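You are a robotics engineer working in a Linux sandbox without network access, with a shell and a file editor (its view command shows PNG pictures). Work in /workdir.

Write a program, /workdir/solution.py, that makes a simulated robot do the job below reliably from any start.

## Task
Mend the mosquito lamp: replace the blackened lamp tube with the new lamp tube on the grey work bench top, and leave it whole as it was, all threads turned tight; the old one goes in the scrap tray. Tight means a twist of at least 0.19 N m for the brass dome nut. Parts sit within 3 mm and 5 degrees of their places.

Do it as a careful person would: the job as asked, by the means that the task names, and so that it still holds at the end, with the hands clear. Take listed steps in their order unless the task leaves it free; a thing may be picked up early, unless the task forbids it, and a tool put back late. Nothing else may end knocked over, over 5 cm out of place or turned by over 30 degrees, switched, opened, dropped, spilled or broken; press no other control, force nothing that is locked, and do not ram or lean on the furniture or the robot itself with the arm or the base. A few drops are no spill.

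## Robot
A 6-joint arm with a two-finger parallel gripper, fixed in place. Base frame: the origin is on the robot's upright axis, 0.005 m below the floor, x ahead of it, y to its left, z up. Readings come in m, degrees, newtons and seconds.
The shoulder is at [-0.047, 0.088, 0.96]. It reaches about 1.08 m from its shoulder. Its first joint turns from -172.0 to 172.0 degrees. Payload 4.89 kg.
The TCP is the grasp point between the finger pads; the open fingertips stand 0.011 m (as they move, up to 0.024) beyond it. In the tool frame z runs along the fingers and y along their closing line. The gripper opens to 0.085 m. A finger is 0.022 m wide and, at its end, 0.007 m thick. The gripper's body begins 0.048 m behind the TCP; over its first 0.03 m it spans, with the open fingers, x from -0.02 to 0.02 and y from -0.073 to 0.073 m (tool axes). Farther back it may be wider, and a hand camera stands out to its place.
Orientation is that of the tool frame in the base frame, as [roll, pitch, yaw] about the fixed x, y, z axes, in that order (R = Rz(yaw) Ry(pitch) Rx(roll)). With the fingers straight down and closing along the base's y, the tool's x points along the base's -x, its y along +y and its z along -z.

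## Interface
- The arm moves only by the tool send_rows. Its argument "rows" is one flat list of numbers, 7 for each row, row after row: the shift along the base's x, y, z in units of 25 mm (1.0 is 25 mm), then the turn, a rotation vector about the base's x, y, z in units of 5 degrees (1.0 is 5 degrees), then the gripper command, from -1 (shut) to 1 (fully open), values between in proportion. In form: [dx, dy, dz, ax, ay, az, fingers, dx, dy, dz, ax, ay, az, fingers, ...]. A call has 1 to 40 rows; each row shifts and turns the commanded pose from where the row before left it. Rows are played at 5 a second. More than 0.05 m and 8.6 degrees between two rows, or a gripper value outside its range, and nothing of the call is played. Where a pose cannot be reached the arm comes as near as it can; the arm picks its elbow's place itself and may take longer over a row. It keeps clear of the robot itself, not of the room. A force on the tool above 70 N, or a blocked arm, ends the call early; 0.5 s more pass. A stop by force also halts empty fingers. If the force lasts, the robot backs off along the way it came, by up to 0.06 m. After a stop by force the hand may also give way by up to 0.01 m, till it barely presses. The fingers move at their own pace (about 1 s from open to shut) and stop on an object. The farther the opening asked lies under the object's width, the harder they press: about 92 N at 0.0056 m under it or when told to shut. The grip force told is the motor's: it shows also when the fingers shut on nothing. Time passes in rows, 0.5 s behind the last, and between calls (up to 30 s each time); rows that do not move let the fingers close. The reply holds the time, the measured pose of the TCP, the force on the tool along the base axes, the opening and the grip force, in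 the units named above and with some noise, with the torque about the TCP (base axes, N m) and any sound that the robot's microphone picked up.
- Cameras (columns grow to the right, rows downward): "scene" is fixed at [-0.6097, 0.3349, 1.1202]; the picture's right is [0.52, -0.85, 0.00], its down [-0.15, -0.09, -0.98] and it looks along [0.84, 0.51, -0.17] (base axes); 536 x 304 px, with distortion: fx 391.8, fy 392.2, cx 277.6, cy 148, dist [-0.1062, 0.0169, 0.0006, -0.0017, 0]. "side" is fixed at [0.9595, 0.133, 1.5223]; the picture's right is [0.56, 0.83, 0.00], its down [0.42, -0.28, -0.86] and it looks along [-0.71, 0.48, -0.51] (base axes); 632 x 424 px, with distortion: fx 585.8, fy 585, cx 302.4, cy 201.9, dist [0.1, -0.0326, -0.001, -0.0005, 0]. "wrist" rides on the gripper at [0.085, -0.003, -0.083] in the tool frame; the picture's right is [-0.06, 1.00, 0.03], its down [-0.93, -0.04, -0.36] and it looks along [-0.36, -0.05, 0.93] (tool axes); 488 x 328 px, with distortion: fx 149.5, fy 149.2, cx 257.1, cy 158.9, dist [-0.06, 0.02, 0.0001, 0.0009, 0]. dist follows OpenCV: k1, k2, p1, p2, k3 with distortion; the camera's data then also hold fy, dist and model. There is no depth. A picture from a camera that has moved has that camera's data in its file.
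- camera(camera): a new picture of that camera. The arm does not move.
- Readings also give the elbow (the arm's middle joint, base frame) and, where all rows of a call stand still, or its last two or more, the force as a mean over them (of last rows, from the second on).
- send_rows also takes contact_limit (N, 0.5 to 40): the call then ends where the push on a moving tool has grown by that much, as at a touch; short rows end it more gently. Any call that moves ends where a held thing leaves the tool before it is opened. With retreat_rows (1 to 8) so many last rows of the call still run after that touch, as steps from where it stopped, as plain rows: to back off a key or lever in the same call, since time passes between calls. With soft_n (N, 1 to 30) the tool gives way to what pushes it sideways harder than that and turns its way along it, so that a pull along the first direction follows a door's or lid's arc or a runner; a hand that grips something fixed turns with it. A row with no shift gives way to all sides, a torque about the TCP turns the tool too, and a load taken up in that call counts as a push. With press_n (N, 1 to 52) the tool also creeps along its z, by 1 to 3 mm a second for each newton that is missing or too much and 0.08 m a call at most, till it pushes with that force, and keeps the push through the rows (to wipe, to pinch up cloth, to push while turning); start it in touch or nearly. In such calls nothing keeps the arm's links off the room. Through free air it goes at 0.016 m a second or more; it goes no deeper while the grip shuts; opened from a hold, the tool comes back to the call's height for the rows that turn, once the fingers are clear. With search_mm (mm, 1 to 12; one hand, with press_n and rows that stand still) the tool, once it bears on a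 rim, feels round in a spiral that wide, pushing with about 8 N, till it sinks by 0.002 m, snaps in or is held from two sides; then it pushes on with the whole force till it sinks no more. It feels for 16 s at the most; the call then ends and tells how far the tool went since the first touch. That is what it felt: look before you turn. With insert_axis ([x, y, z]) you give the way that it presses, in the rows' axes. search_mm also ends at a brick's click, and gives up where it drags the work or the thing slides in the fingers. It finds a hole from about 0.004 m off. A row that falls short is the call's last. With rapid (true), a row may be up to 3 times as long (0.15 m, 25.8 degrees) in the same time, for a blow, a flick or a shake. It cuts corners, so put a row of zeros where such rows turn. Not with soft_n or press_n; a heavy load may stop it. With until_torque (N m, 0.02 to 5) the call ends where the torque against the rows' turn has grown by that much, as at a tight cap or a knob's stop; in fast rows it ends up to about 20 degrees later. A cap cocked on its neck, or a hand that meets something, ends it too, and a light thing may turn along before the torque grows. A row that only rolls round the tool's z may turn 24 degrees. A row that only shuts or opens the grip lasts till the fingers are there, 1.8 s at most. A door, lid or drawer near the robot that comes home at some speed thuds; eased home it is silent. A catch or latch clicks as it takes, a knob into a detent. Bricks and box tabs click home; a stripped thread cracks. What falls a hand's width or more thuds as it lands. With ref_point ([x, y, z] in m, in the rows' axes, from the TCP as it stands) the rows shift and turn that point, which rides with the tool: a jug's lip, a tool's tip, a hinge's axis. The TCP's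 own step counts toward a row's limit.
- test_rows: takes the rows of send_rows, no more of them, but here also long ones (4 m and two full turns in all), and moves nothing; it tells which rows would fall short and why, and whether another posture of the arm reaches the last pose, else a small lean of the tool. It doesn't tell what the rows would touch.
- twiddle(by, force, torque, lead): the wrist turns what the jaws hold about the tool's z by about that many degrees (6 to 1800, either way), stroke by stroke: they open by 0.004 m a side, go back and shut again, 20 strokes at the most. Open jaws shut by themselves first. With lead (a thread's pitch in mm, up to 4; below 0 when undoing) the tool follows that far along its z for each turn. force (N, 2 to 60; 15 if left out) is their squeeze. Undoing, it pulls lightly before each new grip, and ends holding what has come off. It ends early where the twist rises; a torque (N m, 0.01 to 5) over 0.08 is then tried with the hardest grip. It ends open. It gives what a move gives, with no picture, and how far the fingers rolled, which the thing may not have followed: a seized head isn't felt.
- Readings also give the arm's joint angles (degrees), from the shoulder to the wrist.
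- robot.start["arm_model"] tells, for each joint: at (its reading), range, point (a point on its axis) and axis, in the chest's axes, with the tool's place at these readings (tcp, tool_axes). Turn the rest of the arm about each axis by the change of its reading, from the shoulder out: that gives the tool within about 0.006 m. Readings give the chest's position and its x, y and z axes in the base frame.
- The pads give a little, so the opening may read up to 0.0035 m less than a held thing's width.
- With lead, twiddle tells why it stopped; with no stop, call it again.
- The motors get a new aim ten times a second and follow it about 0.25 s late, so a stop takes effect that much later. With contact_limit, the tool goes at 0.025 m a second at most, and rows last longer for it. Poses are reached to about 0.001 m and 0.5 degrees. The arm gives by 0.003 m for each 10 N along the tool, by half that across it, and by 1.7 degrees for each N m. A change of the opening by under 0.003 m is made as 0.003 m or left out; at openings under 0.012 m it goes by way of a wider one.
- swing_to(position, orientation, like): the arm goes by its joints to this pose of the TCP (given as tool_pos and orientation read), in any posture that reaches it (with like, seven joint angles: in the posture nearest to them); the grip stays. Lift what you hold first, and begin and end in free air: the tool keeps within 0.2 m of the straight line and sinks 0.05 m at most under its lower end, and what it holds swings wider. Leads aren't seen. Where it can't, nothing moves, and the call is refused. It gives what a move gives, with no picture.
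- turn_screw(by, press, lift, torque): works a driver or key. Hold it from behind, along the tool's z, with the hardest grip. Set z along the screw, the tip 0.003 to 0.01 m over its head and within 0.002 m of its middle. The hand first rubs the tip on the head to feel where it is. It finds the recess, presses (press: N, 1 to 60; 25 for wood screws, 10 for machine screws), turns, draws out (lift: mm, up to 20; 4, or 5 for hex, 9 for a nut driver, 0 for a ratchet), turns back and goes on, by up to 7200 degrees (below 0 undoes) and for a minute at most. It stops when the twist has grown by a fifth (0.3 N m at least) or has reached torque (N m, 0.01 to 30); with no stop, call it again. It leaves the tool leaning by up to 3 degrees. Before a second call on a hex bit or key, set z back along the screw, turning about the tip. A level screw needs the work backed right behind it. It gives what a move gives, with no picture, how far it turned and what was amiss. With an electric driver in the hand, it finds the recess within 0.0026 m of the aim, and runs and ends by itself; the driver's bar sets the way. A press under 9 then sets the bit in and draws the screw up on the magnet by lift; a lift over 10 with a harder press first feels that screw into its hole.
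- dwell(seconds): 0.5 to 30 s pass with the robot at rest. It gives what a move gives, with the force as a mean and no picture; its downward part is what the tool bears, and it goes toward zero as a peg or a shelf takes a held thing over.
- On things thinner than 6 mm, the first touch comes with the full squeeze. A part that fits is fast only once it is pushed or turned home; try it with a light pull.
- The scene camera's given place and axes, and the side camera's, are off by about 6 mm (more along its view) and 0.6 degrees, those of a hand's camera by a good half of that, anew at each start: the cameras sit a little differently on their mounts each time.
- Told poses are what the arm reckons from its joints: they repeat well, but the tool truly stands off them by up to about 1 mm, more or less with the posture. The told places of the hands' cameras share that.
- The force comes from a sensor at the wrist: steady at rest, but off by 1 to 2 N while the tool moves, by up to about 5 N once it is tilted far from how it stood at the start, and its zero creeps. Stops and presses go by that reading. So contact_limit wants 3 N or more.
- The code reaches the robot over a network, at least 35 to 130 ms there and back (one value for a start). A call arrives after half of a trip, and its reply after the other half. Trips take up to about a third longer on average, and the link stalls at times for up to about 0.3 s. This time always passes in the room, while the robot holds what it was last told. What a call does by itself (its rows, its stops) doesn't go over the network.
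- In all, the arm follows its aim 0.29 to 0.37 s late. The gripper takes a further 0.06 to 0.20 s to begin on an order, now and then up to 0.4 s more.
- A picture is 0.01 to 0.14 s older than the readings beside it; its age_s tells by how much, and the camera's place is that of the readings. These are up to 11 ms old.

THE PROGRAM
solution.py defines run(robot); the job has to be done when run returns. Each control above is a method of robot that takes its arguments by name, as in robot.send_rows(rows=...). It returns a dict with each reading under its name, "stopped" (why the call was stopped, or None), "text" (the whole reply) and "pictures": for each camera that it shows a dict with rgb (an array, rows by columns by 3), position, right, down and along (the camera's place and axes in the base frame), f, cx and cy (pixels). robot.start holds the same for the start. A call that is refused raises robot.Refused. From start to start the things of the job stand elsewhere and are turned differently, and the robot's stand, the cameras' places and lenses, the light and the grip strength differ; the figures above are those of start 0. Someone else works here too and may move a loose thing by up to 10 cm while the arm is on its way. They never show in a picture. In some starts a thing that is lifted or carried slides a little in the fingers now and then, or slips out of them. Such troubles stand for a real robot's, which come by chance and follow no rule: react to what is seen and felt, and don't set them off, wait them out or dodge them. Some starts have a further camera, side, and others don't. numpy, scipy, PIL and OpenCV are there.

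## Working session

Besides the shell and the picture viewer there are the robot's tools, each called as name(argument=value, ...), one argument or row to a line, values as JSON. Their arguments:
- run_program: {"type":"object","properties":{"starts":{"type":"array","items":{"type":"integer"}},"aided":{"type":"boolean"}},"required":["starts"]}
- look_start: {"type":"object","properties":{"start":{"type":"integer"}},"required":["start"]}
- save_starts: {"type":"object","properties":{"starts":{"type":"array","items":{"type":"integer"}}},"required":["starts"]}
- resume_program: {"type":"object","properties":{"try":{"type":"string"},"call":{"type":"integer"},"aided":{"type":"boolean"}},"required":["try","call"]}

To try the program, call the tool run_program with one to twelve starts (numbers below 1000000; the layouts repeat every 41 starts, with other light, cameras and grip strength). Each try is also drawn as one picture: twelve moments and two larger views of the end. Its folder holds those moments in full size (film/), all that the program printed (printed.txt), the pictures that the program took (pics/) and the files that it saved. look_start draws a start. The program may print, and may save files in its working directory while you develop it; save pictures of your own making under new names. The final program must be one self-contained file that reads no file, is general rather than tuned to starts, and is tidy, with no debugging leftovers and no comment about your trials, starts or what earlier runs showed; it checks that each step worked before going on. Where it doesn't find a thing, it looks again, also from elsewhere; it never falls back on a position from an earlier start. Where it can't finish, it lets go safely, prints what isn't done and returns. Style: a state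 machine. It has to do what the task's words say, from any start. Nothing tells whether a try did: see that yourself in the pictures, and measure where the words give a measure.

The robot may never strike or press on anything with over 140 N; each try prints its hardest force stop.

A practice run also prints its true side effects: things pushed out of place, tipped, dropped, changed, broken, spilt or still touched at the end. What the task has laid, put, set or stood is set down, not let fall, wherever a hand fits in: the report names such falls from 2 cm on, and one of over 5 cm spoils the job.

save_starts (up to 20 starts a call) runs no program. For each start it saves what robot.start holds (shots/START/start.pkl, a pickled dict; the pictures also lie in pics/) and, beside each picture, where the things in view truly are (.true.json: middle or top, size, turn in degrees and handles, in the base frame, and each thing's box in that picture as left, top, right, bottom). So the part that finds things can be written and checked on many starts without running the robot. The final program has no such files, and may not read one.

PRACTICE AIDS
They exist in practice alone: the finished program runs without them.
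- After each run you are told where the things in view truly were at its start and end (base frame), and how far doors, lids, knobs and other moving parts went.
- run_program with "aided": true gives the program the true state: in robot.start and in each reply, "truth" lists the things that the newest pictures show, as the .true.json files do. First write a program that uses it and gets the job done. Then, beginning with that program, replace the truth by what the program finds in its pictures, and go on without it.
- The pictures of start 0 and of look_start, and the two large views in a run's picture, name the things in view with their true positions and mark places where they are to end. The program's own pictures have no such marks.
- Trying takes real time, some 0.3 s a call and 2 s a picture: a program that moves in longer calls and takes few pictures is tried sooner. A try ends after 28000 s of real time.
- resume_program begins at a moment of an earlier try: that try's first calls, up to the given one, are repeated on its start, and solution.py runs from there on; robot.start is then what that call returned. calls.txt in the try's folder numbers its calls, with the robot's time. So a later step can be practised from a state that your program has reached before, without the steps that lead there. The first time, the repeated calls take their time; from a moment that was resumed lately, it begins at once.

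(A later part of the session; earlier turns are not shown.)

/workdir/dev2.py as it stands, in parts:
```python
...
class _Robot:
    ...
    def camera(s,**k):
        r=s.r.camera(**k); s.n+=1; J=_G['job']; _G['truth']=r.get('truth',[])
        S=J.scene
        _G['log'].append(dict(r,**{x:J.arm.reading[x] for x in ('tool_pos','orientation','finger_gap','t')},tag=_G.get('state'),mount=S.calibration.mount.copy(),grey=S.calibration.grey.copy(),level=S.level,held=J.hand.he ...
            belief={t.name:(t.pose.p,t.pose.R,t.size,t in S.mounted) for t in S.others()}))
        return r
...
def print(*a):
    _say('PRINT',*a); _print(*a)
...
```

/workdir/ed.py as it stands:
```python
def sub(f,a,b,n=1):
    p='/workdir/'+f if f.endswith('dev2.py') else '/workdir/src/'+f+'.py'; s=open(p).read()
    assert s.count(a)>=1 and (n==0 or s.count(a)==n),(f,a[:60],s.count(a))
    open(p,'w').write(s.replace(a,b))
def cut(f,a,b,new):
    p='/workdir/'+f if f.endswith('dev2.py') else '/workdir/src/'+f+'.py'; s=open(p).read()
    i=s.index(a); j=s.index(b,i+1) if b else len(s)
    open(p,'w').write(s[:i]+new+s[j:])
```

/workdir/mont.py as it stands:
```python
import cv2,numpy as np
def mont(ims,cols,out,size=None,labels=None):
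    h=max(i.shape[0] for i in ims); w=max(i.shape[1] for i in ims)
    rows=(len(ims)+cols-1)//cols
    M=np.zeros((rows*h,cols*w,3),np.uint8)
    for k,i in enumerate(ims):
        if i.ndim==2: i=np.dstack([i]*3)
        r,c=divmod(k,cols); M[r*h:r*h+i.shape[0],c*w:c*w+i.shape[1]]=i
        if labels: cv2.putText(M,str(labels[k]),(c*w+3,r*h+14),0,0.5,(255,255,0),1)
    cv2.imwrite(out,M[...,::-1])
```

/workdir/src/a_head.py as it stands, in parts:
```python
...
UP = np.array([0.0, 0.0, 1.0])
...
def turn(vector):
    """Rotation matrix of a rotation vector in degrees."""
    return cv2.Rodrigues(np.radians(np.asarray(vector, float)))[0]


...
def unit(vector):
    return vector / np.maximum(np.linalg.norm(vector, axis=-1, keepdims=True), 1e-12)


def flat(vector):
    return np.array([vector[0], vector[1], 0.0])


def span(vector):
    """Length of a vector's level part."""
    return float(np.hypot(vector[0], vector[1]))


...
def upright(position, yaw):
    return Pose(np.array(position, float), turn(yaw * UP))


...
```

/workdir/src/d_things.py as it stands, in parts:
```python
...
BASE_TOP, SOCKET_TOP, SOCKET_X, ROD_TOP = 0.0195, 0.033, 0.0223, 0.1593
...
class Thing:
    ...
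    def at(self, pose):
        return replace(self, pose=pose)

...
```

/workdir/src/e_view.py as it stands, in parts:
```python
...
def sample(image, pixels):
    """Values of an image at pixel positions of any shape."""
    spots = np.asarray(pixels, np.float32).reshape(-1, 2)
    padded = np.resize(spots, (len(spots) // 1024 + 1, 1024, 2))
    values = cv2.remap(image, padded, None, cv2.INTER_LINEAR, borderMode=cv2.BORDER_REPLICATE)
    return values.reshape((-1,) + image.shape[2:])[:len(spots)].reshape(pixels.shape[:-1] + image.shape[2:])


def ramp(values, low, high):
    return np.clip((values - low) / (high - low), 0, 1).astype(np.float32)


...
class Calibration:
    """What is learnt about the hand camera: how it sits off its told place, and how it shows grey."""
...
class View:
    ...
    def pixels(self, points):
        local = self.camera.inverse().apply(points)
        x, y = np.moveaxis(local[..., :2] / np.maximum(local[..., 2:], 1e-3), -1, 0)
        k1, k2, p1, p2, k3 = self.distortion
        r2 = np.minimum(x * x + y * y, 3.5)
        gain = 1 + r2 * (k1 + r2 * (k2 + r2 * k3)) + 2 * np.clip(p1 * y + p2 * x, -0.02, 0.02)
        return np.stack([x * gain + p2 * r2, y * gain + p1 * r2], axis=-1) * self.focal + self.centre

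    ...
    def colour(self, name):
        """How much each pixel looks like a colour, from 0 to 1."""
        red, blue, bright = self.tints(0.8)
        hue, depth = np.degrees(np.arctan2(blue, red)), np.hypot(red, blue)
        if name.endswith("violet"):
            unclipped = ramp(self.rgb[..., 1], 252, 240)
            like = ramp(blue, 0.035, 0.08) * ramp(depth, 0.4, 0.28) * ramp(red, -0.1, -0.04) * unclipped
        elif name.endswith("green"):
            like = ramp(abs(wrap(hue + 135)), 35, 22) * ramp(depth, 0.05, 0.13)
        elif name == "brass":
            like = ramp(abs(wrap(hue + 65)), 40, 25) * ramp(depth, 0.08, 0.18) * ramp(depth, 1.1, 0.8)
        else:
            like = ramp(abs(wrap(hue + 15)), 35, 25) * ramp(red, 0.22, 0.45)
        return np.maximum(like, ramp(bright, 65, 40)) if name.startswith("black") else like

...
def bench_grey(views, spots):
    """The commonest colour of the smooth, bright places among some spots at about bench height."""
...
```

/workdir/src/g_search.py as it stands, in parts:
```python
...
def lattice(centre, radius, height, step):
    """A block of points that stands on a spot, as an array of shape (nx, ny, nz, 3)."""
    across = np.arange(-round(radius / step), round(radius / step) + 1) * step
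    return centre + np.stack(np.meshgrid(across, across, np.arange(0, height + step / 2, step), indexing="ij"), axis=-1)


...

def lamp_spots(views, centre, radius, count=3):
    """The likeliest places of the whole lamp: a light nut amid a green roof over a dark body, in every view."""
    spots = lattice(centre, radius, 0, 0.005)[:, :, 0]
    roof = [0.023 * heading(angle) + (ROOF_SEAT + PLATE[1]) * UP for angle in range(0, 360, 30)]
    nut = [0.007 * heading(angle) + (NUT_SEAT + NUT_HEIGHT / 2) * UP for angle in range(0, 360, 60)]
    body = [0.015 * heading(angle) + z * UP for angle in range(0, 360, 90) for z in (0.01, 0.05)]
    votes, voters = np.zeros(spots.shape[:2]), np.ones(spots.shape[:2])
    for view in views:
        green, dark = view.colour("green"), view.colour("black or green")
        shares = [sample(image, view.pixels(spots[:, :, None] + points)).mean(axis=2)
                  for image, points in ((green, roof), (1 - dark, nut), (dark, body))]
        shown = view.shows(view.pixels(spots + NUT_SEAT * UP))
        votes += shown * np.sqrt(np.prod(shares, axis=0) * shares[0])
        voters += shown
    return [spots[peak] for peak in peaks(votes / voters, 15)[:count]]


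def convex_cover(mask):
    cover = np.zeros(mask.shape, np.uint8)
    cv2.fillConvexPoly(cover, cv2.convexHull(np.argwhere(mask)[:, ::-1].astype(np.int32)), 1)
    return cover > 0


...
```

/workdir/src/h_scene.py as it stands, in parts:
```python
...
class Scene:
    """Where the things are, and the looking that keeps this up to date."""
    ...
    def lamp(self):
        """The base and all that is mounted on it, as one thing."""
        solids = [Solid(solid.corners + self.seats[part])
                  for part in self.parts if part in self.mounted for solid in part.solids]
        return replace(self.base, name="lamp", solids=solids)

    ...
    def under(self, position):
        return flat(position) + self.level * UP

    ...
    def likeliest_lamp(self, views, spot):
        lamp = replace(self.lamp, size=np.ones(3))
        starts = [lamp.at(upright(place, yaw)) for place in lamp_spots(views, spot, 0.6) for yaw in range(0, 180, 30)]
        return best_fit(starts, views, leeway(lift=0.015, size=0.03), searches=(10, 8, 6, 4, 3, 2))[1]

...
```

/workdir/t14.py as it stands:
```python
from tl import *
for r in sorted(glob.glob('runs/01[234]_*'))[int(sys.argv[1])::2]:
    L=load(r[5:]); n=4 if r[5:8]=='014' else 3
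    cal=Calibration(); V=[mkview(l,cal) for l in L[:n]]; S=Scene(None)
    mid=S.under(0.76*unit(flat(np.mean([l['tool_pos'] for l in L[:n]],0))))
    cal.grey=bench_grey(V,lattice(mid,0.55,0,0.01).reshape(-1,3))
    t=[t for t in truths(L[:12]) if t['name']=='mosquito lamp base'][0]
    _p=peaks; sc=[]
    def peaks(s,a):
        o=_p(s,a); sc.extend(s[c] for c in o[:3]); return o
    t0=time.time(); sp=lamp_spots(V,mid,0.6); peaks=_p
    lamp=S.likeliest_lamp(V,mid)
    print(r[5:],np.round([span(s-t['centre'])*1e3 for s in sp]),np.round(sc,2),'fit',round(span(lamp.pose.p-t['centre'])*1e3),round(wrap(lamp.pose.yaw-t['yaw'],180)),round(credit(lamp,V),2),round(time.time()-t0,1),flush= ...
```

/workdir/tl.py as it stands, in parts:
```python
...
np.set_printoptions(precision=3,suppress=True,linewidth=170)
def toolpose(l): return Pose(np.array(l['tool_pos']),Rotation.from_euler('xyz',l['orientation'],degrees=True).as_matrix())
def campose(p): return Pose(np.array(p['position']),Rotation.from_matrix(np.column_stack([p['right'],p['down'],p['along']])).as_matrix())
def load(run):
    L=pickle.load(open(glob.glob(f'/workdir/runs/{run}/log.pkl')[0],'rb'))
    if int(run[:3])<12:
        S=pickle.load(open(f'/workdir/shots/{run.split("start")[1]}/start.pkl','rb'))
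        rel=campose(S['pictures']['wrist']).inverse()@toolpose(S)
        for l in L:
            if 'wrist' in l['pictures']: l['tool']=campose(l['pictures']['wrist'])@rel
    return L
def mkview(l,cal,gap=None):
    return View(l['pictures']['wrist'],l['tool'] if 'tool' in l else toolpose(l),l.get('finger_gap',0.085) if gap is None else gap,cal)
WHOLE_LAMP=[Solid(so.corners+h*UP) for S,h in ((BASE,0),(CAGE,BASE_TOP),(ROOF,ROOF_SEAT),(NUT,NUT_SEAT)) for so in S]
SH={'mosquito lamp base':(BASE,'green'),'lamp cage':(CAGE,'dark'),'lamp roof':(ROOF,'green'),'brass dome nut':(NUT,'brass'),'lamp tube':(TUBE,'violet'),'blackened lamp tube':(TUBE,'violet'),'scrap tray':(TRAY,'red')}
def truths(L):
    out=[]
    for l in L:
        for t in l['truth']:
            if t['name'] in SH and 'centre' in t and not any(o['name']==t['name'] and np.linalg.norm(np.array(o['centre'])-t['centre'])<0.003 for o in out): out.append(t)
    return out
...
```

```bash
cd /workdir && cat > t15.py <<'EOF'
from tl import *
ims=[]
for r,n in (('014_start16',4),('014_start15',4),('013_start9',3)):
    L=load(r); cal=Calibration(); V=[mkview(l,cal) for l in L[:n]]; S=Scene(None)
    mid=S.under(0.76*unit(flat(np.mean([l['tool_pos'] for l in L[:n]],0))))
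    cal.grey=bench_grey(V,lattice(mid,0.55,0,0.01).reshape(-1,3)); print(cal.grey,L[-2]['grey'])
    t=[t for t in truths(L[:12]) if t['name']=='mosquito lamp base'][0]
    v=min(V,key=lambda v:span(v.camera.p-t['centre']))
    ims+=[v.rgb.astype(np.uint8),(np.dstack([v.colour('black or green'),v.colour('green'),v.colour('brass')])*255).astype(np.uint8)]
mont(ims[::2]+ims[1::2],3,'v/a.png')
EOF
python t15.py
```

```text
[1.031 0.98  0.989] [1.029 0.979 0.992]
[0.993 1.025 0.982] [0.994 1.025 0.982]
[0.996 1.025 0.979] [0.995 1.024 0.981]
```

View /workdir/v/a.png

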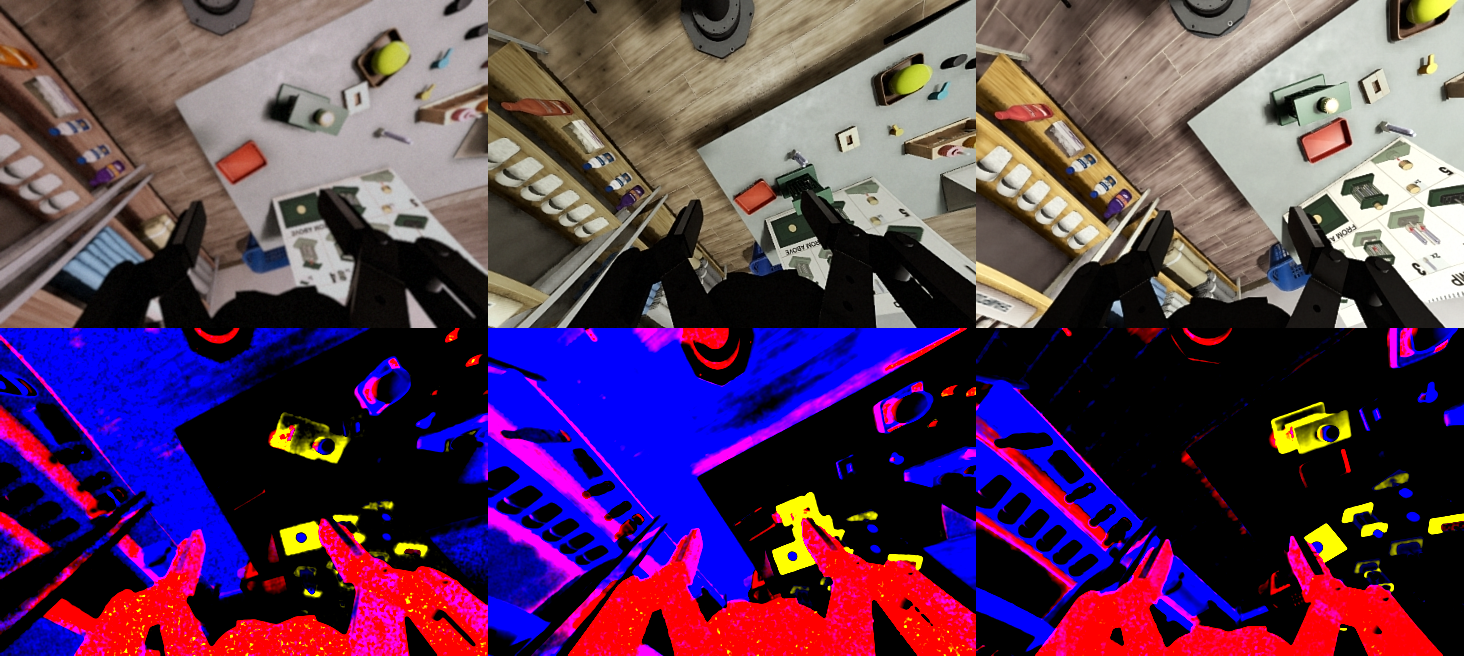

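```bash
cd /workdir && python - <<'EOF'
from ed import *
cut('g_search','def lamp_spots','def convex_cover','''def lamp_poses(views, centre, radius, count=5):
    """The likeliest poses of the whole lamp: a light nut amid a green roof over a dark body, in every view."""
    spots, patch = (lattice(middle, half, 0, 0.005)[:, :, 0] for middle, half in ((centre, radius), (0 * UP, 0.07)))

    def share(plan, yaw, x, half):
        inside = np.all(abs(patch @ turn(yaw * UP) - (x, 0, 0))[..., :2] < half, axis=2)
        return np.maximum(cv2.filter2D(plan, -1, inside / inside.sum()), 0)

    yaws, scores = range(0, 180, 15), 0
    for view in views:
        dark = view.colour("black or green")
        body, roof, nut = (sample(0.6 + (image - 0.6) * view.clear, view.pixels(spots + z * UP))
                           for image, z in ((dark, BASE_TOP), (view.colour("green"), ROOF_SEAT + PLATE[1]),
                                            (1 - dark, NUT_SEAT + NUT_HEIGHT / 2)))
        shares = [[share(body, yaw, 0, (0.055, 0.035)), share(nut, yaw, 0, 0.008),
                   share(roof, yaw, 0.036, (0.012, 0.018)), share(roof, yaw, -0.036, (0.012, 0.018))] for yaw in yaws]
        scores = scores + np.log((np.array(shares) + 0.2) / 0.8).sum(axis=1)
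    return [upright(spots[cell], yaws[np.argmax(scores[:, cell[0], cell[1]])])
            for cell in peaks(np.exp(scores.max(axis=0)), 9)[:count]]


''')
cut('h_scene','        starts = [lamp.at(upright(place','        return best_fit','''        starts = [lamp.at(pose) for pose in lamp_poses(views, spot, 0.6)]
''')
sub('e_view','ramp(depth, 0.05, 0.13)','ramp(depth, 0.035, 0.09)')
EOF
sed -i 's/sp=lamp_spots(V,mid,0.6); peaks=_p/sp=[p.p for p in lamp_poses(V,mid,0.6)]; tl.peaks=_p/; s/^    t0=time.time(); sp/    tl.peaks=pk; t0=time.time(); sp/; s/def peaks(s,a)/def pk(s,a)/; s/^from tl import \*/from tl import *; import tl/; s/np.round(sc,2)/np.round(np.log(sc),1)/' t14.py
export OMP_NUM_THREADS=1; python t14.py 0 > v/o1.txt & python t14.py 1 > v/o2.txt; wait; cat v/o1.txt v/o2.txt | sort
```

```text
012_start10 [  4. 291. 307. 354. 377.] [4.2 0.5 0. ] fit 5 0 0.7 2.9
012_start4 [  3. 642. 958. 931. 884.] [2.6 0.2 0. ] fit 5 -1 0.63 2.7
012_start5 [  6.  50.  52.  92. 452.] [4.4 2.7 1.3] fit 2 0 0.78 2.8
012_start7 [ 10. 872. 507. 758. 494.] [2.7 0.1 0. ] fit 1 -1 0.6 2.7
013_start0 [  5. 571. 405. 403. 707.] [3.1 0.2 0. ] fit 4 -1 0.71 2.7
013_start11 [  17.   46.   88.  746. 1222.] [2.1 2.1 0.2] fit 16 80 0.44 3.8
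013_start12 [ 10. 288. 822. 553. 577.] [3.9 1.1 0. ] fit 5 0 0.6 2.8
013_start13 [  6. 462. 452. 763. 759.] [4.5 0.6 0.1] fit 5 -1 0.7 2.7
013_start18 [ 10. 278. 629. 765. 744.] [3.8 0.3 0.1] fit 7 0 0.76 2.7
013_start2 [  4. 284. 865. 982. 995.] [3.7 0.7 0.1] fit 2 0 0.77 2.7
013_start6 [   8. 1247. 1179.   51.  666.] [3.1 0.6 0.4] fit 9 1 0.7 2.7
013_start7 [ 10. 872. 507. 758. 495.] [2.7 0.1 0.1] fit 1 -1 0.61 2.7
013_start8 [  4.  62. 713. 583. 812.] [4.  0.9 0.4] fit 4 0 0.77 2.9
013_start9 [ 13. 323. 349. 364. 471.] [2.2 0.4 0.4] fit 7 -1 0.73 2.7
014_start1 [  7.  53. 409. 730. 580.] [4.8 1.3 0.3] fit 4 0 0.81 3.7
014_start12 [  9. 312. 377. 411. 334.] [4.5 0.8 0.4] fit 5 1 0.56 3.6
014_start14 [ 15.  44. 186. 154.  52.] [3.4 2.8 2.3] fit 3 0 0.8 3.6
014_start15 [ 16. 115.  62.  91. 103.] [4.5 2.8 2. ] fit 1 0 0.78 3.9
014_start16 [ 10.  65. 306. 293.  56.] [1.9 1.1 1. ] fit 6 1 0.58 5.0
014_start17 [  9.  60. 635. 521. 496.] [6.2 1.  0.1] fit 6 0 0.76 3.8
014_start19 [   8.  289.  327. 1160.  779.] [1.7 0.8 0.4] fit 6 0 0.69 3.6
014_start2 [  9. 274. 496. 768. 738.] [5.1 1.2 0.1] fit 2 0 0.75 3.7
014_start3 [ 13. 127. 759. 792. 613.] [4.6 0.3 0. ] fit 7 0 0.8 3.7
014_start9 [ 12. 307. 694. 573. 878.] [3.1 0.9 0.2] fit 6 0 0.69 3.5
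```

```bash
cd /workdir && ls && wc -l src/*.py dev2.py && cat mk.sh && cat src/a_head.py src/b_arm.py
```

```text
cal.pkl
d.sh
dev.py
dev2.py
e1.py
e10.py
e2.py
e3.py
e4.py
e5.py
e6.py
e7.py
e8.py
e9.py
ed.py
lib0.py
mk.sh
mont.py
ov.py
pics
runs
s2.py
shots
show.py
solution.py
src
st.py
start0
summ.py
t1.py
t10.py
t11.py
t12.py
t13.py
t14.py
t15.py
t2.py
t3.py
t4.py
t5.py
t6.py
t7.py
t8.py
t9.py
tl.py
v
   92 src/a_head.py
  166 src/b_arm.py
   91 src/c_shapes.py
   92 src/d_things.py
  115 src/e_view.py
  121 src/f_fit.py
  135 src/g_search.py
  174 src/h_scene.py
  261 src/i_hand.py
  323 src/j_job.py
   82 dev2.py
 1652 total
#!/bin/sh
cd /workdir; if [ "$1" = final ]; then cat src/*.py > solution.py; else cat src/*.py dev2.py > solution.py; fi; python -c "import solution" && wc -l solution.py
"""Mend the mosquito lamp: take off nut, roof and cage, swap the blackened tube, build it up again."""
from collections import Counter
from dataclasses import dataclass, field, replace
from functools import lru_cache

import cv2
import numpy as np
from scipy import ndimage
from scipy.spatial import ConvexHull, cKDTree
from scipy.spatial.transform import Rotation

UP = np.array([0.0, 0.0, 1.0])


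class Trouble(Exception):
    """A step did not work."""


def heading(degrees):
    return np.array([np.cos(np.radians(degrees)), np.sin(np.radians(degrees)), 0.0])


def bearing(vector):
    return float(np.degrees(np.arctan2(vector[1], vector[0])))


def wrap(degrees, period=360.0):
    return (degrees + period / 2) % period - period / 2


def turn(vector):
    """Rotation matrix of a rotation vector in degrees."""
    return cv2.Rodrigues(np.radians(np.asarray(vector, float)))[0]


def turn_vector(matrix):
    return Rotation.from_matrix(matrix).as_rotvec(degrees=True)


def unit(vector):
    return vector / np.maximum(np.linalg.norm(vector, axis=-1, keepdims=True), 1e-12)


def flat(vector):
    return np.array([vector[0], vector[1], 0.0])


def span(vector):
    """Length of a vector's level part."""
    return float(np.hypot(vector[0], vector[1]))


@dataclass
class Pose:
    p: np.ndarray
    R: np.ndarray

    def __matmul__(self, other):
        return Pose(self.p + self.R @ other.p, self.R @ other.R)

    def inverse(self):
        return Pose(-self.R.T @ self.p, self.R.T)

    def apply(self, points):
        return np.asarray(points, float) @ self.R.T + self.p

    def shifted(self, by):
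        return Pose(self.p + by, self.R)

    def turned(self, vector, about):
        rotation = turn(vector)
        return Pose(about + rotation @ (self.p - about), rotation @ self.R)

    def at_height(self, z):
        return Pose(flat(self.p) + z * UP, self.R)

    @property
    def yaw(self):
        return bearing(self.R[:, 0])

    @property
    def tilt(self):
        return float(np.degrees(np.arccos(np.clip(self.R[2, 2], -1, 1))))


def upright(position, yaw):
    return Pose(np.array(position, float), turn(yaw * UP))


def downward(position, yaw, pitch=0.0):
    """Tool pose with the fingers down and the camera toward yaw; pitch above 0 raises the camera."""
    return Pose(np.array(position, float), turn(yaw * UP) @ turn([180, 0, 0]) @ turn([0, pitch, 0]))


# ---------------------------------------------------------------- the arm

class Reach:
    """Closed-form reach of the arm, from the joint model given at the start."""

    SPARE = 0.01

    def __init__(self, start):
        model = start["arm_model"]
        point = np.array(model["point"]) + np.array(start["chest position"])
        axis = np.array(model["axis"])
        tcp = np.array(model["tcp"]) + np.array(start["chest position"])
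        self.shoulder = point[0]
        self.hand = float((tcp - point[5]) @ axis[6])
        wrist = tcp - self.hand * axis[6]
        self.aside = float((wrist - point[0]) @ axis[1])
        self.ahead = abs(float((wrist - point[4]) @ axis[5]))
        links = np.diff(point[[1, 3, 4]], axis=0)
        self.length = float(np.linalg.norm(np.cross(links, axis[1]), axis=1).sum())
        self.roll_limit = min(abs(limit) for limit in model["range"][6])

    def outward(self, position):
        """Bearing of the arm's plane when the wrist is at this position."""
        offset = position - self.shoulder
        return bearing(offset) - np.degrees(np.arcsin(min(1.0, self.aside / max(span(offset), 1e-6))))

    def posture(self, pose):
        """The reach to spare (m) and the last joint's angle (degrees) at a tool pose."""
        wrist = pose.p - self.hand * pose.R[:, 2]
        across = heading(self.outward(wrist) + 90)
        out = unit(np.cross(pose.R[:, 2], across))
        stretch = np.linalg.norm(np.cross(wrist - self.ahead * out - self.shoulder, across))
        roll = np.degrees(np.arctan2(np.cross(-out, pose.R[:, 0]) @ pose.R[:, 2], -out @ pose.R[:, 0]))
        return min(self.length - stretch, stretch - 0.28), float(roll)

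    def allows(self, pose):
        slack, roll = self.posture(pose)
        return slack >= self.SPARE + 0.002 and abs(roll) <= self.roll_limit - 12

    def pulled_in(self, pose):
        """The nearest pose toward the robot that is within reach."""
        inward = -unit(flat(pose.p - self.shoulder))
        while self.posture(pose)[0] < 2 * self.SPARE and span(pose.p - self.shoulder) > 0.55:
            pose = pose.shifted(0.002 * inward)
        return pose

    def leaned(self, pose, pivot):
        """The pose, leaned toward the robot about a point of the tool as far as the reach needs it."""
        point = pose.apply(pivot)
        axis = np.cross(UP, unit(flat(self.shoulder - point)))
        leaning = (pose.turned(angle * axis, point) for angle in np.arange(0, 40, 0.5))
        return next((choice for choice in leaning if self.posture(choice)[0] >= self.SPARE), pose)


class Arm:
    """Moves the tool to poses and keeps track of the commanded one."""

    FULL_GAP = 0.085
    GIVE = np.array([0.00015, 0.00015, 0.0003])

    def __init__(self, robot):
        self.robot = robot
        self.reading = robot.start
        self.reach = Reach(robot.start)
        self.aim = self.pose
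        self.opening = self.gap
        self.pivot = np.zeros(3)

    @property
    def pose(self):
        angles = Rotation.from_euler("xyz", self.reading["orientation"], degrees=True)
        return Pose(np.array(self.reading["tool_pos"]), angles.as_matrix())

    @property
    def gap(self):
        return self.reading["finger_gap"]

    @property
    def squeeze(self):
        return self.reading["grasp_force"]

    @property
    def force(self):
        return np.array(self.reading.get("mean force", self.reading["contact_force"]))

    @property
    def twist(self):
        return self.reading["torque"][2]

    def facing_out(self, position):
        """The tool yaw that has the camera on the robot's side and the last joint in mid range."""
        return self.reach.outward(position) + 180

    def _split(self, pose):
        """A tool orientation as a lean and a yaw that is unwrapped to suit the last joint."""
        axis = np.cross(-UP, pose.R[:, 2])
        lean = unit(axis) * np.degrees(np.arctan2(np.linalg.norm(axis), -pose.R[2, 2]))
        middle = self.facing_out(pose.p - self.reach.hand * pose.R[:, 2]) - self.reach.posture(pose)[1]
        return lean, middle + wrap(bearing((turn(-lean) @ pose.R)[:, 0]) - middle)

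    def _between(self, first, last, step, swing):
        (lean0, yaw0), (lean1, yaw1) = self._split(first), self._split(last)
        angle = np.linalg.norm(lean1 - lean0) + abs(yaw1 - yaw0)
        count = int(np.ceil(max(1, np.linalg.norm(last.p - first.p) / step, angle / swing) - 1e-6))
        return [Pose(first.p + k * (last.p - first.p),
                     turn(lean0 + k * (lean1 - lean0)) @ downward(UP, yaw0 + k * (yaw1 - yaw0)).R)
                for k in np.arange(1, count + 1) / count]

    def _play(self, poses, **options):
        """Sends a row for each pose. Returns why the arm stopped, or None."""
        fingers = float(np.clip(2 * self.opening / self.FULL_GAP - 1, -1, 1))
        for begin in range(0, len(poses), 40):
            rows, last = [], self.aim
            for pose in poses[begin:begin + 40]:
                rows += [*((pose.p - last.p) / 0.025), *(turn_vector(pose.R @ last.R.T) / 5), fingers]
                last = pose
            self.reading = self.robot.send_rows(rows=[float(value) for value in rows], **options)
            self.aim = last
            self._track()
            if self.reading["stopped"]:
                return self.reading["stopped"]
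        return None

    def _track(self):
        """Corrects the idea of the commanded pose where the robot has changed it by itself."""
        pose = self.pose
        if self.reading["stopped"]:
            self.aim = pose.shifted(-self.GIVE * self.force)
        elif np.linalg.norm(self.force) < 1.5 + 5 * span(pose.R[:, 2]):
            miss, twist = pose.p - self.aim.p, turn_vector(pose.R @ self.aim.R.T)
            self.aim = Pose(self.aim.p + miss - 0.9 * np.clip(miss, -0.001, 0.001),
                            turn(twist - 0.9 * np.clip(twist, -0.5, 0.5)) @ self.aim.R)

    def move(self, *goals, step=0.03, swing=8.0, rest=0, **options):
        """Goes through the goals in straight lines. Returns why the arm stopped, or None."""
        poses = [self.aim]
        for first, last in zip((self.aim,) + goals, goals):
            for pose in self._between(first, last, step, swing):
                poses += self._between(poses[-1], self.reach.leaned(pose, self.pivot), 1.5 * step, 8.2)
        return self._play(poses[1:] + poses[-1:] * rest, **options)

    def nudge(self, by, **options):
        return self.move(self.aim.shifted(by), **options)

    def settle(self, goal):
        """Goes to a nearby pose and trims away what the pivot misses it by."""
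        self.move(goal, step=0.005, rest=1)
        for _ in range(3):
            miss = flat(goal.apply(self.pivot) - self.pose.apply(self.pivot))
            if span(miss) > 0.0004:
                self.nudge(0.8 * miss, rest=1)

    def roll(self, degrees, swing, **options):
        """Turns the tool about its own axis, anticlockwise as seen from above."""
        count = int(np.ceil(abs(degrees) / swing))
        return self._play([Pose(self.aim.p, self.aim.R @ turn(-degrees * (k + 1) / count * UP))
                           for k in range(count)], **options)

    def fingers(self, opening):
        self.opening = float(np.clip(opening, 0.0, self.FULL_GAP))
        self.wait()

    def wait(self):
        self._play([self.aim] * 2)
```

```bash
cd /workdir && cat src/c_shapes.py src/d_things.py src/e_view.py
```

```text
# ---------------------------------------------------------------- shapes

class Solid:
    """A convex piece of a thing, with points strewn along its edges."""

    def __init__(self, corners, spacing=0.003):
        self.corners = np.array(corners, float)
        hull = ConvexHull(self.corners)
        self.planes = np.unique(hull.equations.round(7), axis=0)
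        self.middle = self.corners.mean(axis=0)
        self.radius = np.linalg.norm(self.corners - self.middle, axis=1).max()
        rows = []
        for face, neighbours in enumerate(hull.neighbors):
            for corner, other in enumerate(neighbours):
                normals = hull.equations[[face, other], :3]
                if other > face and normals[0] @ normals[1] < 0.9999:
                    first, last = self.corners[np.delete(hull.simplices[face], corner)]
                    length = np.linalg.norm(last - first)
                    count = max(1, round(length / spacing))
                    rows += [[*(first + (k + 0.5) / count * (last - first)), *((last - first) / count),
                              *normals.ravel()] for k in range(count)]
        self.points, self.steps, self.left, self.right = np.hsplit(np.array(rows), 4)
        self.sharp = np.sum(self.left * self.right, axis=1) < 0.4

    def edges(self, eye):
        """Points, directions and weights of the outline and the creases that face an eye."""
        sight = eye - self.points
        left, right = np.sum(sight * self.left, axis=1) > 0, np.sum(sight * self.right, axis=1) > 0
        weight = (left != right) + 0.4 * (left & right & self.sharp)
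        return self.points[weight > 0], self.steps[weight > 0], weight[weight > 0]

    def distance(self, points):
        return (points @ self.planes[:, :3].T + self.planes[:, 3]).max(axis=1)

    def hides(self, eye, points, margin):
        """Which of the points lie behind this solid when it is grown by a margin."""
        sight = points - eye
        near = np.linalg.norm(np.cross(unit(sight), self.middle - eye), axis=1) < self.radius + 2 * abs(margin)
        height = self.planes[:, :3] @ eye + self.planes[:, 3] - margin
        slope = sight[near] @ self.planes[:, :3].T + 1e-12
        crossing = -height / slope
        enter = np.where(slope < 0, crossing, 0).max(axis=1, initial=0)
        near[near] = enter < np.where(slope > 0, crossing, 1).min(axis=1, initial=1)
        return near


def block(x, y, z):
    return Solid([(a, b, c) for a in x for b in y for c in z])


def either(half):
    return -half, half


def lathe(profile, x=0.0, y=0.0, sides=20):
    """A round solid from its (radius, height) pairs."""
    return Solid([radius * heading(angle) + (x, y, z) for radius, z in profile
                  for angle in np.linspace(0, 360, sides, endpoint=False)])


def slab(half_x, half_y, rounding, profile):
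    """A solid with rounded corners from its (inset, height) pairs."""
    return Solid([(rounding - inset) * heading(angle) * (a, b, 0) + (a * (half_x - rounding), b * (half_y - rounding), z)
                  for inset, z in profile for a in (-1, 1) for b in (-1, 1) for angle in (0, 30, 60, 90)])


def walls(half_x, half_y, thickness, heights):
    signs = [(1, 1), (-1, 1), (-1, -1), (1, -1), (1, 1)]
    return [Solid([(a * (half_x - inset), b * (half_y - inset), z)
                   for a, b in signs[k:k + 2] for inset in (0, thickness) for z in heights]) for k in range(4)]


def fingertip(gap):
    """How far the fingertips stand beyond the TCP at an opening."""
    return float(np.interp(gap, [0.0, 0.027, 0.045, 0.055, 0.07, 0.085], [0.024, 0.0236, 0.0217, 0.02, 0.0163, 0.011]))


@lru_cache
def gripper(gap):
    """The gripper's convex pieces in the tool frame."""
    tip, pad = fingertip(gap), gap / 2
    knuckle = tip - 0.038
    finger = [(0.011, pad, tip), (0.011, pad + 0.007, tip), (0.011, pad, knuckle), (0.011, pad + 0.016, knuckle)]
    links = [(0.014, pad, knuckle), (0.014, pad + 0.016, knuckle), (0.02, pad, tip - 0.05),
             (0.014, pad + 0.032, tip - 0.055), (0.02, 0.006, -0.085), (0.014, 0.05 + pad / 3, -0.085)]
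    palm = [(0.02, 0.03, -0.048), (0.036, 0.04, -0.078), (0.036, 0.04, -0.15)]
    return ([Solid([(a * x, side * y, z) for x, y, z in piece for a in (-1, 1)], spacing=1.0)
             for piece in (finger, links) for side in (-1, 1)]
            + [Solid([(a * x, b * y, z) for x, y, z in palm for a in (-1, 1) for b in (-1, 1)], spacing=1.0)])


# The lamp's proportions (m); the size of the one at hand is found from the pictures.
BASE_TOP, SOCKET_TOP, SOCKET_X, ROD_TOP = 0.0195, 0.033, 0.0223, 0.1593
CAGE_HEIGHT, CAGE_HALF = 0.1093, (0.043, 0.0264)
ROOF_SEAT, ROOF_HALF, PLATE, BOSS_TOP, BOSS_WIDTH = 0.1235, (0.0565, 0.028), (0.008, 0.0095), 0.0235, 0.0312
NUT_SEAT, NUT_HEIGHT, NUT_WIDTH, THREAD, LEAD = 0.147, 0.0202, 0.0267, 0.006, 0.001
TUBE_LENGTH, TUBE_WIDTH, TUBE_THICKNESS, FOOT_HALF, FOOT_TOP = 0.0965, 0.025, 0.0117, (0.0078, 0.0157), 0.0245
TRAY_HALF, TRAY_RIM, TRAY_FLOOR = (0.065, 0.0445), 0.0285, 0.004

BASE = [slab(0.0701, 0.0488, 0.005, [(0.002, 0.0), (0.0, 0.003), (0.0, BASE_TOP - 0.003), (0.002, BASE_TOP)]),
        block(either(0.0386), either(0.0228), (BASE_TOP, SOCKET_TOP)),
        lathe([(0.0025, SOCKET_TOP), (0.0025, ROD_TOP)], sides=10)]
CAGE = walls(*CAGE_HALF, 0.0026, (0.0, CAGE_HEIGHT))
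ROOF = [block(either(ROOF_HALF[0]), either(ROOF_HALF[1]), PLATE),
        lathe([(BOSS_WIDTH / 2, PLATE[1]), (BOSS_WIDTH / 2, BOSS_TOP)]),
        *(block((side * 0.0445, side * ROOF_HALF[0]), either(ROOF_HALF[1]), (0.0, PLATE[0])) for side in (-1, 1))]
NUT = [lathe([(0.0138, 0.0), (0.0138, 0.017), (0.0097, 0.0188), (0.004, NUT_HEIGHT)])]
GLASS = [(TUBE_THICKNESS / 2, FOOT_TOP), (TUBE_THICKNESS / 2, TUBE_LENGTH - 0.0052),
         (0.005, TUBE_LENGTH - 0.0025), (0.002, TUBE_LENGTH)]
TUBE = [block(either(FOOT_HALF[0]), either(FOOT_HALF[1]), (0.0, FOOT_TOP)),
        *(lathe(GLASS, y=side * (TUBE_WIDTH - TUBE_THICKNESS) / 2, sides=14) for side in (-1, 1))]
TRAY = [slab(*TRAY_HALF, 0.01, [(0.002, 0.0), (0.0, TRAY_RIM)])]
WRIST_AND_CAMERA = [lathe([(0.05, -0.15), (0.05, -0.3)], sides=8), block((0.03, 0.115), either(0.03), (-0.135, -0.07))]


@dataclass
class Grip:
    """A way to take a thing from above: the width between the pads, the fingertips' height, the tool's yaws."""
    width: float
    tips: float
    yaws: tuple


NUT_GRIP = Grip(NUT_WIDTH, 0.003, tuple(range(0, 360, 30)))
ROOF_GRIP = Grip(BOSS_WIDTH, PLATE[1] + 0.002, (90, 270))
CAGE_GRIP = Grip(2 * CAGE_HALF[1], CAGE_HEIGHT - 0.034, (0, 180))
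TUBE_GRIP = Grip(TUBE_WIDTH, TUBE_LENGTH - 0.024, (0, 180))
TUBE_PINCH = Grip(TUBE_THICKNESS, TUBE_LENGTH - 0.024, (90, 270))


@dataclass
class Seating:
    """How a part goes into its seat: from how high, with what play (x, y, yaw), and from what height on it is home."""
    depth: float
    play: tuple
    home: float


TUBE_SEATING = Seating(SOCKET_TOP - BASE_TOP, (0.0006, 0.0006, 2.5), 0.005)
CAGE_SEATING = Seating(SOCKET_TOP - BASE_TOP, (0.0008, 0.0008, 1.5), 0.005)
ROOF_SEATING = Seating(ROD_TOP - BASE_TOP - CAGE_HEIGHT, (0.0008, 0.0008, 2.5), 0.0028)
NUT_SEATING = Seating(ROD_TOP - NUT_SEAT - THREAD, (0.0007, 0.0007, 90), 0.0028)


@dataclass(eq=False)
class Thing:
    name: str
    solids: list
    colour: str = None
    pose: Pose = None
    size: np.ndarray = field(default_factory=lambda: np.ones(3))

    def to_world(self, points):
        return self.pose.apply(np.asarray(points) * self.size)

    def to_own(self, points):
        return self.pose.inverse().apply(points) / self.size

    def distance(self, points):
        own = self.to_own(points)
        return np.min([solid.distance(own) for solid in self.solids], axis=0)

    def hides(self, eye, points, margin):
        eye, points = self.to_own(eye), self.to_own(points)
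        return np.any([solid.hides(eye, points, margin) for solid in self.solids], axis=0)

    def at(self, pose):
        return replace(self, pose=pose)

    @property
    def corners(self):
        return self.to_world(np.vstack([solid.corners for solid in self.solids]))

    @property
    def outline(self):
        return self.to_world(np.vstack([solid.points for solid in self.solids]))

    @property
    def middle(self):
        corners = np.vstack([solid.corners for solid in self.solids])
        return self.to_world((corners.min(axis=0) + corners.max(axis=0)) / 2)


# ---------------------------------------------------------------- pictures

def sample(image, pixels):
    """Values of an image at pixel positions of any shape."""
    spots = np.asarray(pixels, np.float32).reshape(-1, 2)
    padded = np.resize(spots, (len(spots) // 1024 + 1, 1024, 2))
    values = cv2.remap(image, padded, None, cv2.INTER_LINEAR, borderMode=cv2.BORDER_REPLICATE)
    return values.reshape((-1,) + image.shape[2:])[:len(spots)].reshape(pixels.shape[:-1] + image.shape[2:])


def ramp(values, low, high):
    return np.clip((values - low) / (high - low), 0, 1).astype(np.float32)


def blur(image, sigma):
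    return cv2.GaussianBlur(image, (0, 0), sigma)


@dataclass
class Calibration:
    """What is learnt about the hand camera: how it sits off its told place, and how it shows grey."""
    mount: np.ndarray = field(default_factory=lambda: np.zeros(6))
    grey: np.ndarray = field(default_factory=lambda: np.ones(3))


class View:
    """A picture of the hand camera."""

    def __init__(self, picture, tool, gap, calibration):
        self.rgb = picture["rgb"].astype(np.float32)
        axes = np.column_stack([picture["right"], picture["down"], picture["along"]])
        self.told = Pose(np.array(picture["position"]), Rotation.from_matrix(axes).as_matrix())
        self.focal = np.array([picture["f"], picture.get("fy", picture["f"])])
        self.centre = np.array([picture["cx"], picture["cy"]])
        self.distortion = picture.get("dist", np.zeros(5))
        self.calibration = calibration
        self.hand = Thing("hand", gripper(round(gap, 3)), pose=tool)
        self.clear = self._clear_of_hand()

    @property
    def camera(self):
        mount = self.calibration.mount
        return self.told @ Pose(mount[:3], turn(mount[3:]))

    def pixels(self, points):
        local = self.camera.inverse().apply(points)
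        x, y = np.moveaxis(local[..., :2] / np.maximum(local[..., 2:], 1e-3), -1, 0)
        k1, k2, p1, p2, k3 = self.distortion
        r2 = np.minimum(x * x + y * y, 3.5)
        gain = 1 + r2 * (k1 + r2 * (k2 + r2 * k3)) + 2 * np.clip(p1 * y + p2 * x, -0.02, 0.02)
        return np.stack([x * gain + p2 * r2, y * gain + p1 * r2], axis=-1) * self.focal + self.centre

    def _clear_of_hand(self):
        clear = np.zeros(self.rgb.shape[:2], np.float32)
        clear[1:-1, 1:-1] = 1
        for solid in self.hand.solids:
            outline = cv2.convexHull(self.pixels(self.hand.to_world(solid.corners)).round().astype(np.int32))
            cv2.fillConvexPoly(clear, outline, 0)
        return cv2.erode(clear, np.ones((7, 7)))

    def shows(self, pixels):
        return sample(self.clear, pixels) > 0.99

    def tints(self, sigma):
        """Redness and blueness against the bench's grey, and the brightness."""
        rgb = blur(self.rgb, sigma) / self.calibration.grey.astype(np.float32) + 12
        return np.log(rgb[..., 0] / rgb[..., 1]), np.log(rgb[..., 2] / rgb[..., 1]), rgb.mean(axis=2)

    def roughness(self):
        shade = np.log(self.rgb.mean(axis=2) + 40)
        return blur(np.abs(blur(shade, 0.9) - blur(shade, 1.8)), 1.0)

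    def colour(self, name):
        """How much each pixel looks like a colour, from 0 to 1."""
        red, blue, bright = self.tints(0.8)
        hue, depth = np.degrees(np.arctan2(blue, red)), np.hypot(red, blue)
        if name.endswith("violet"):
            unclipped = ramp(self.rgb[..., 1], 252, 240)
            like = ramp(blue, 0.035, 0.08) * ramp(depth, 0.4, 0.28) * ramp(red, -0.1, -0.04) * unclipped
        elif name.endswith("green"):
            like = ramp(abs(wrap(hue + 135)), 35, 22) * ramp(depth, 0.035, 0.09)
        elif name == "brass":
            like = ramp(abs(wrap(hue + 65)), 40, 25) * ramp(depth, 0.08, 0.18) * ramp(depth, 1.1, 0.8)
        else:
            like = ramp(abs(wrap(hue + 15)), 35, 25) * ramp(red, 0.22, 0.45)
        return np.maximum(like, ramp(bright, 65, 40)) if name.startswith("black") else like

    def bare(self):
        """The pixels that show the bare bench top."""
        red, blue, bright = self.tints(1.2)
        clipped = blur(self.rgb, 1.2).max(axis=2) > 245
        off = np.hypot(red, 0.6 * (blue + 0.02 * ramp(bright, 180, 80)))
        plain = (off < 0.04 + 0.04 * clipped) & (self.roughness() < 0.008) & (bright > 30) & (self.clear > 0)
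        labels, count = ndimage.label(ndimage.binary_opening(plain, iterations=2))
        areas = np.bincount(labels.ravel())
        greys = np.bincount(labels[off < 0.018], minlength=count + 1)
        keep = (areas > 150) & (greys > 0.3 * areas) & (np.arange(count + 1) > 0)
        return ndimage.binary_dilation(keep[labels], iterations=2).astype(np.float32)


def bench_grey(views, spots):
    """The commonest colour of the smooth, bright places among some spots at about bench height."""
    found = []
    for view in views:
        pixels = view.pixels(spots)
        rgb = sample(blur(view.rgb, 1.5), pixels)
        smooth = view.shows(pixels) & (sample(view.roughness(), pixels) < 0.005)
        found.append(rgb[smooth & (rgb.min(axis=1) > 90) & (rgb.max(axis=1) < 248)])
    shades = np.vstack(found + [np.ones((1, 3))])
    shades = shades[::len(shades) // 1500 + 1]
    shades /= shades.mean(axis=1, keepdims=True)
    alike = np.linalg.norm(shades[:, None] - shades, axis=2) < 0.012
    return shades[alike[np.argmax(alike.sum(axis=1))]].mean(axis=0)
```

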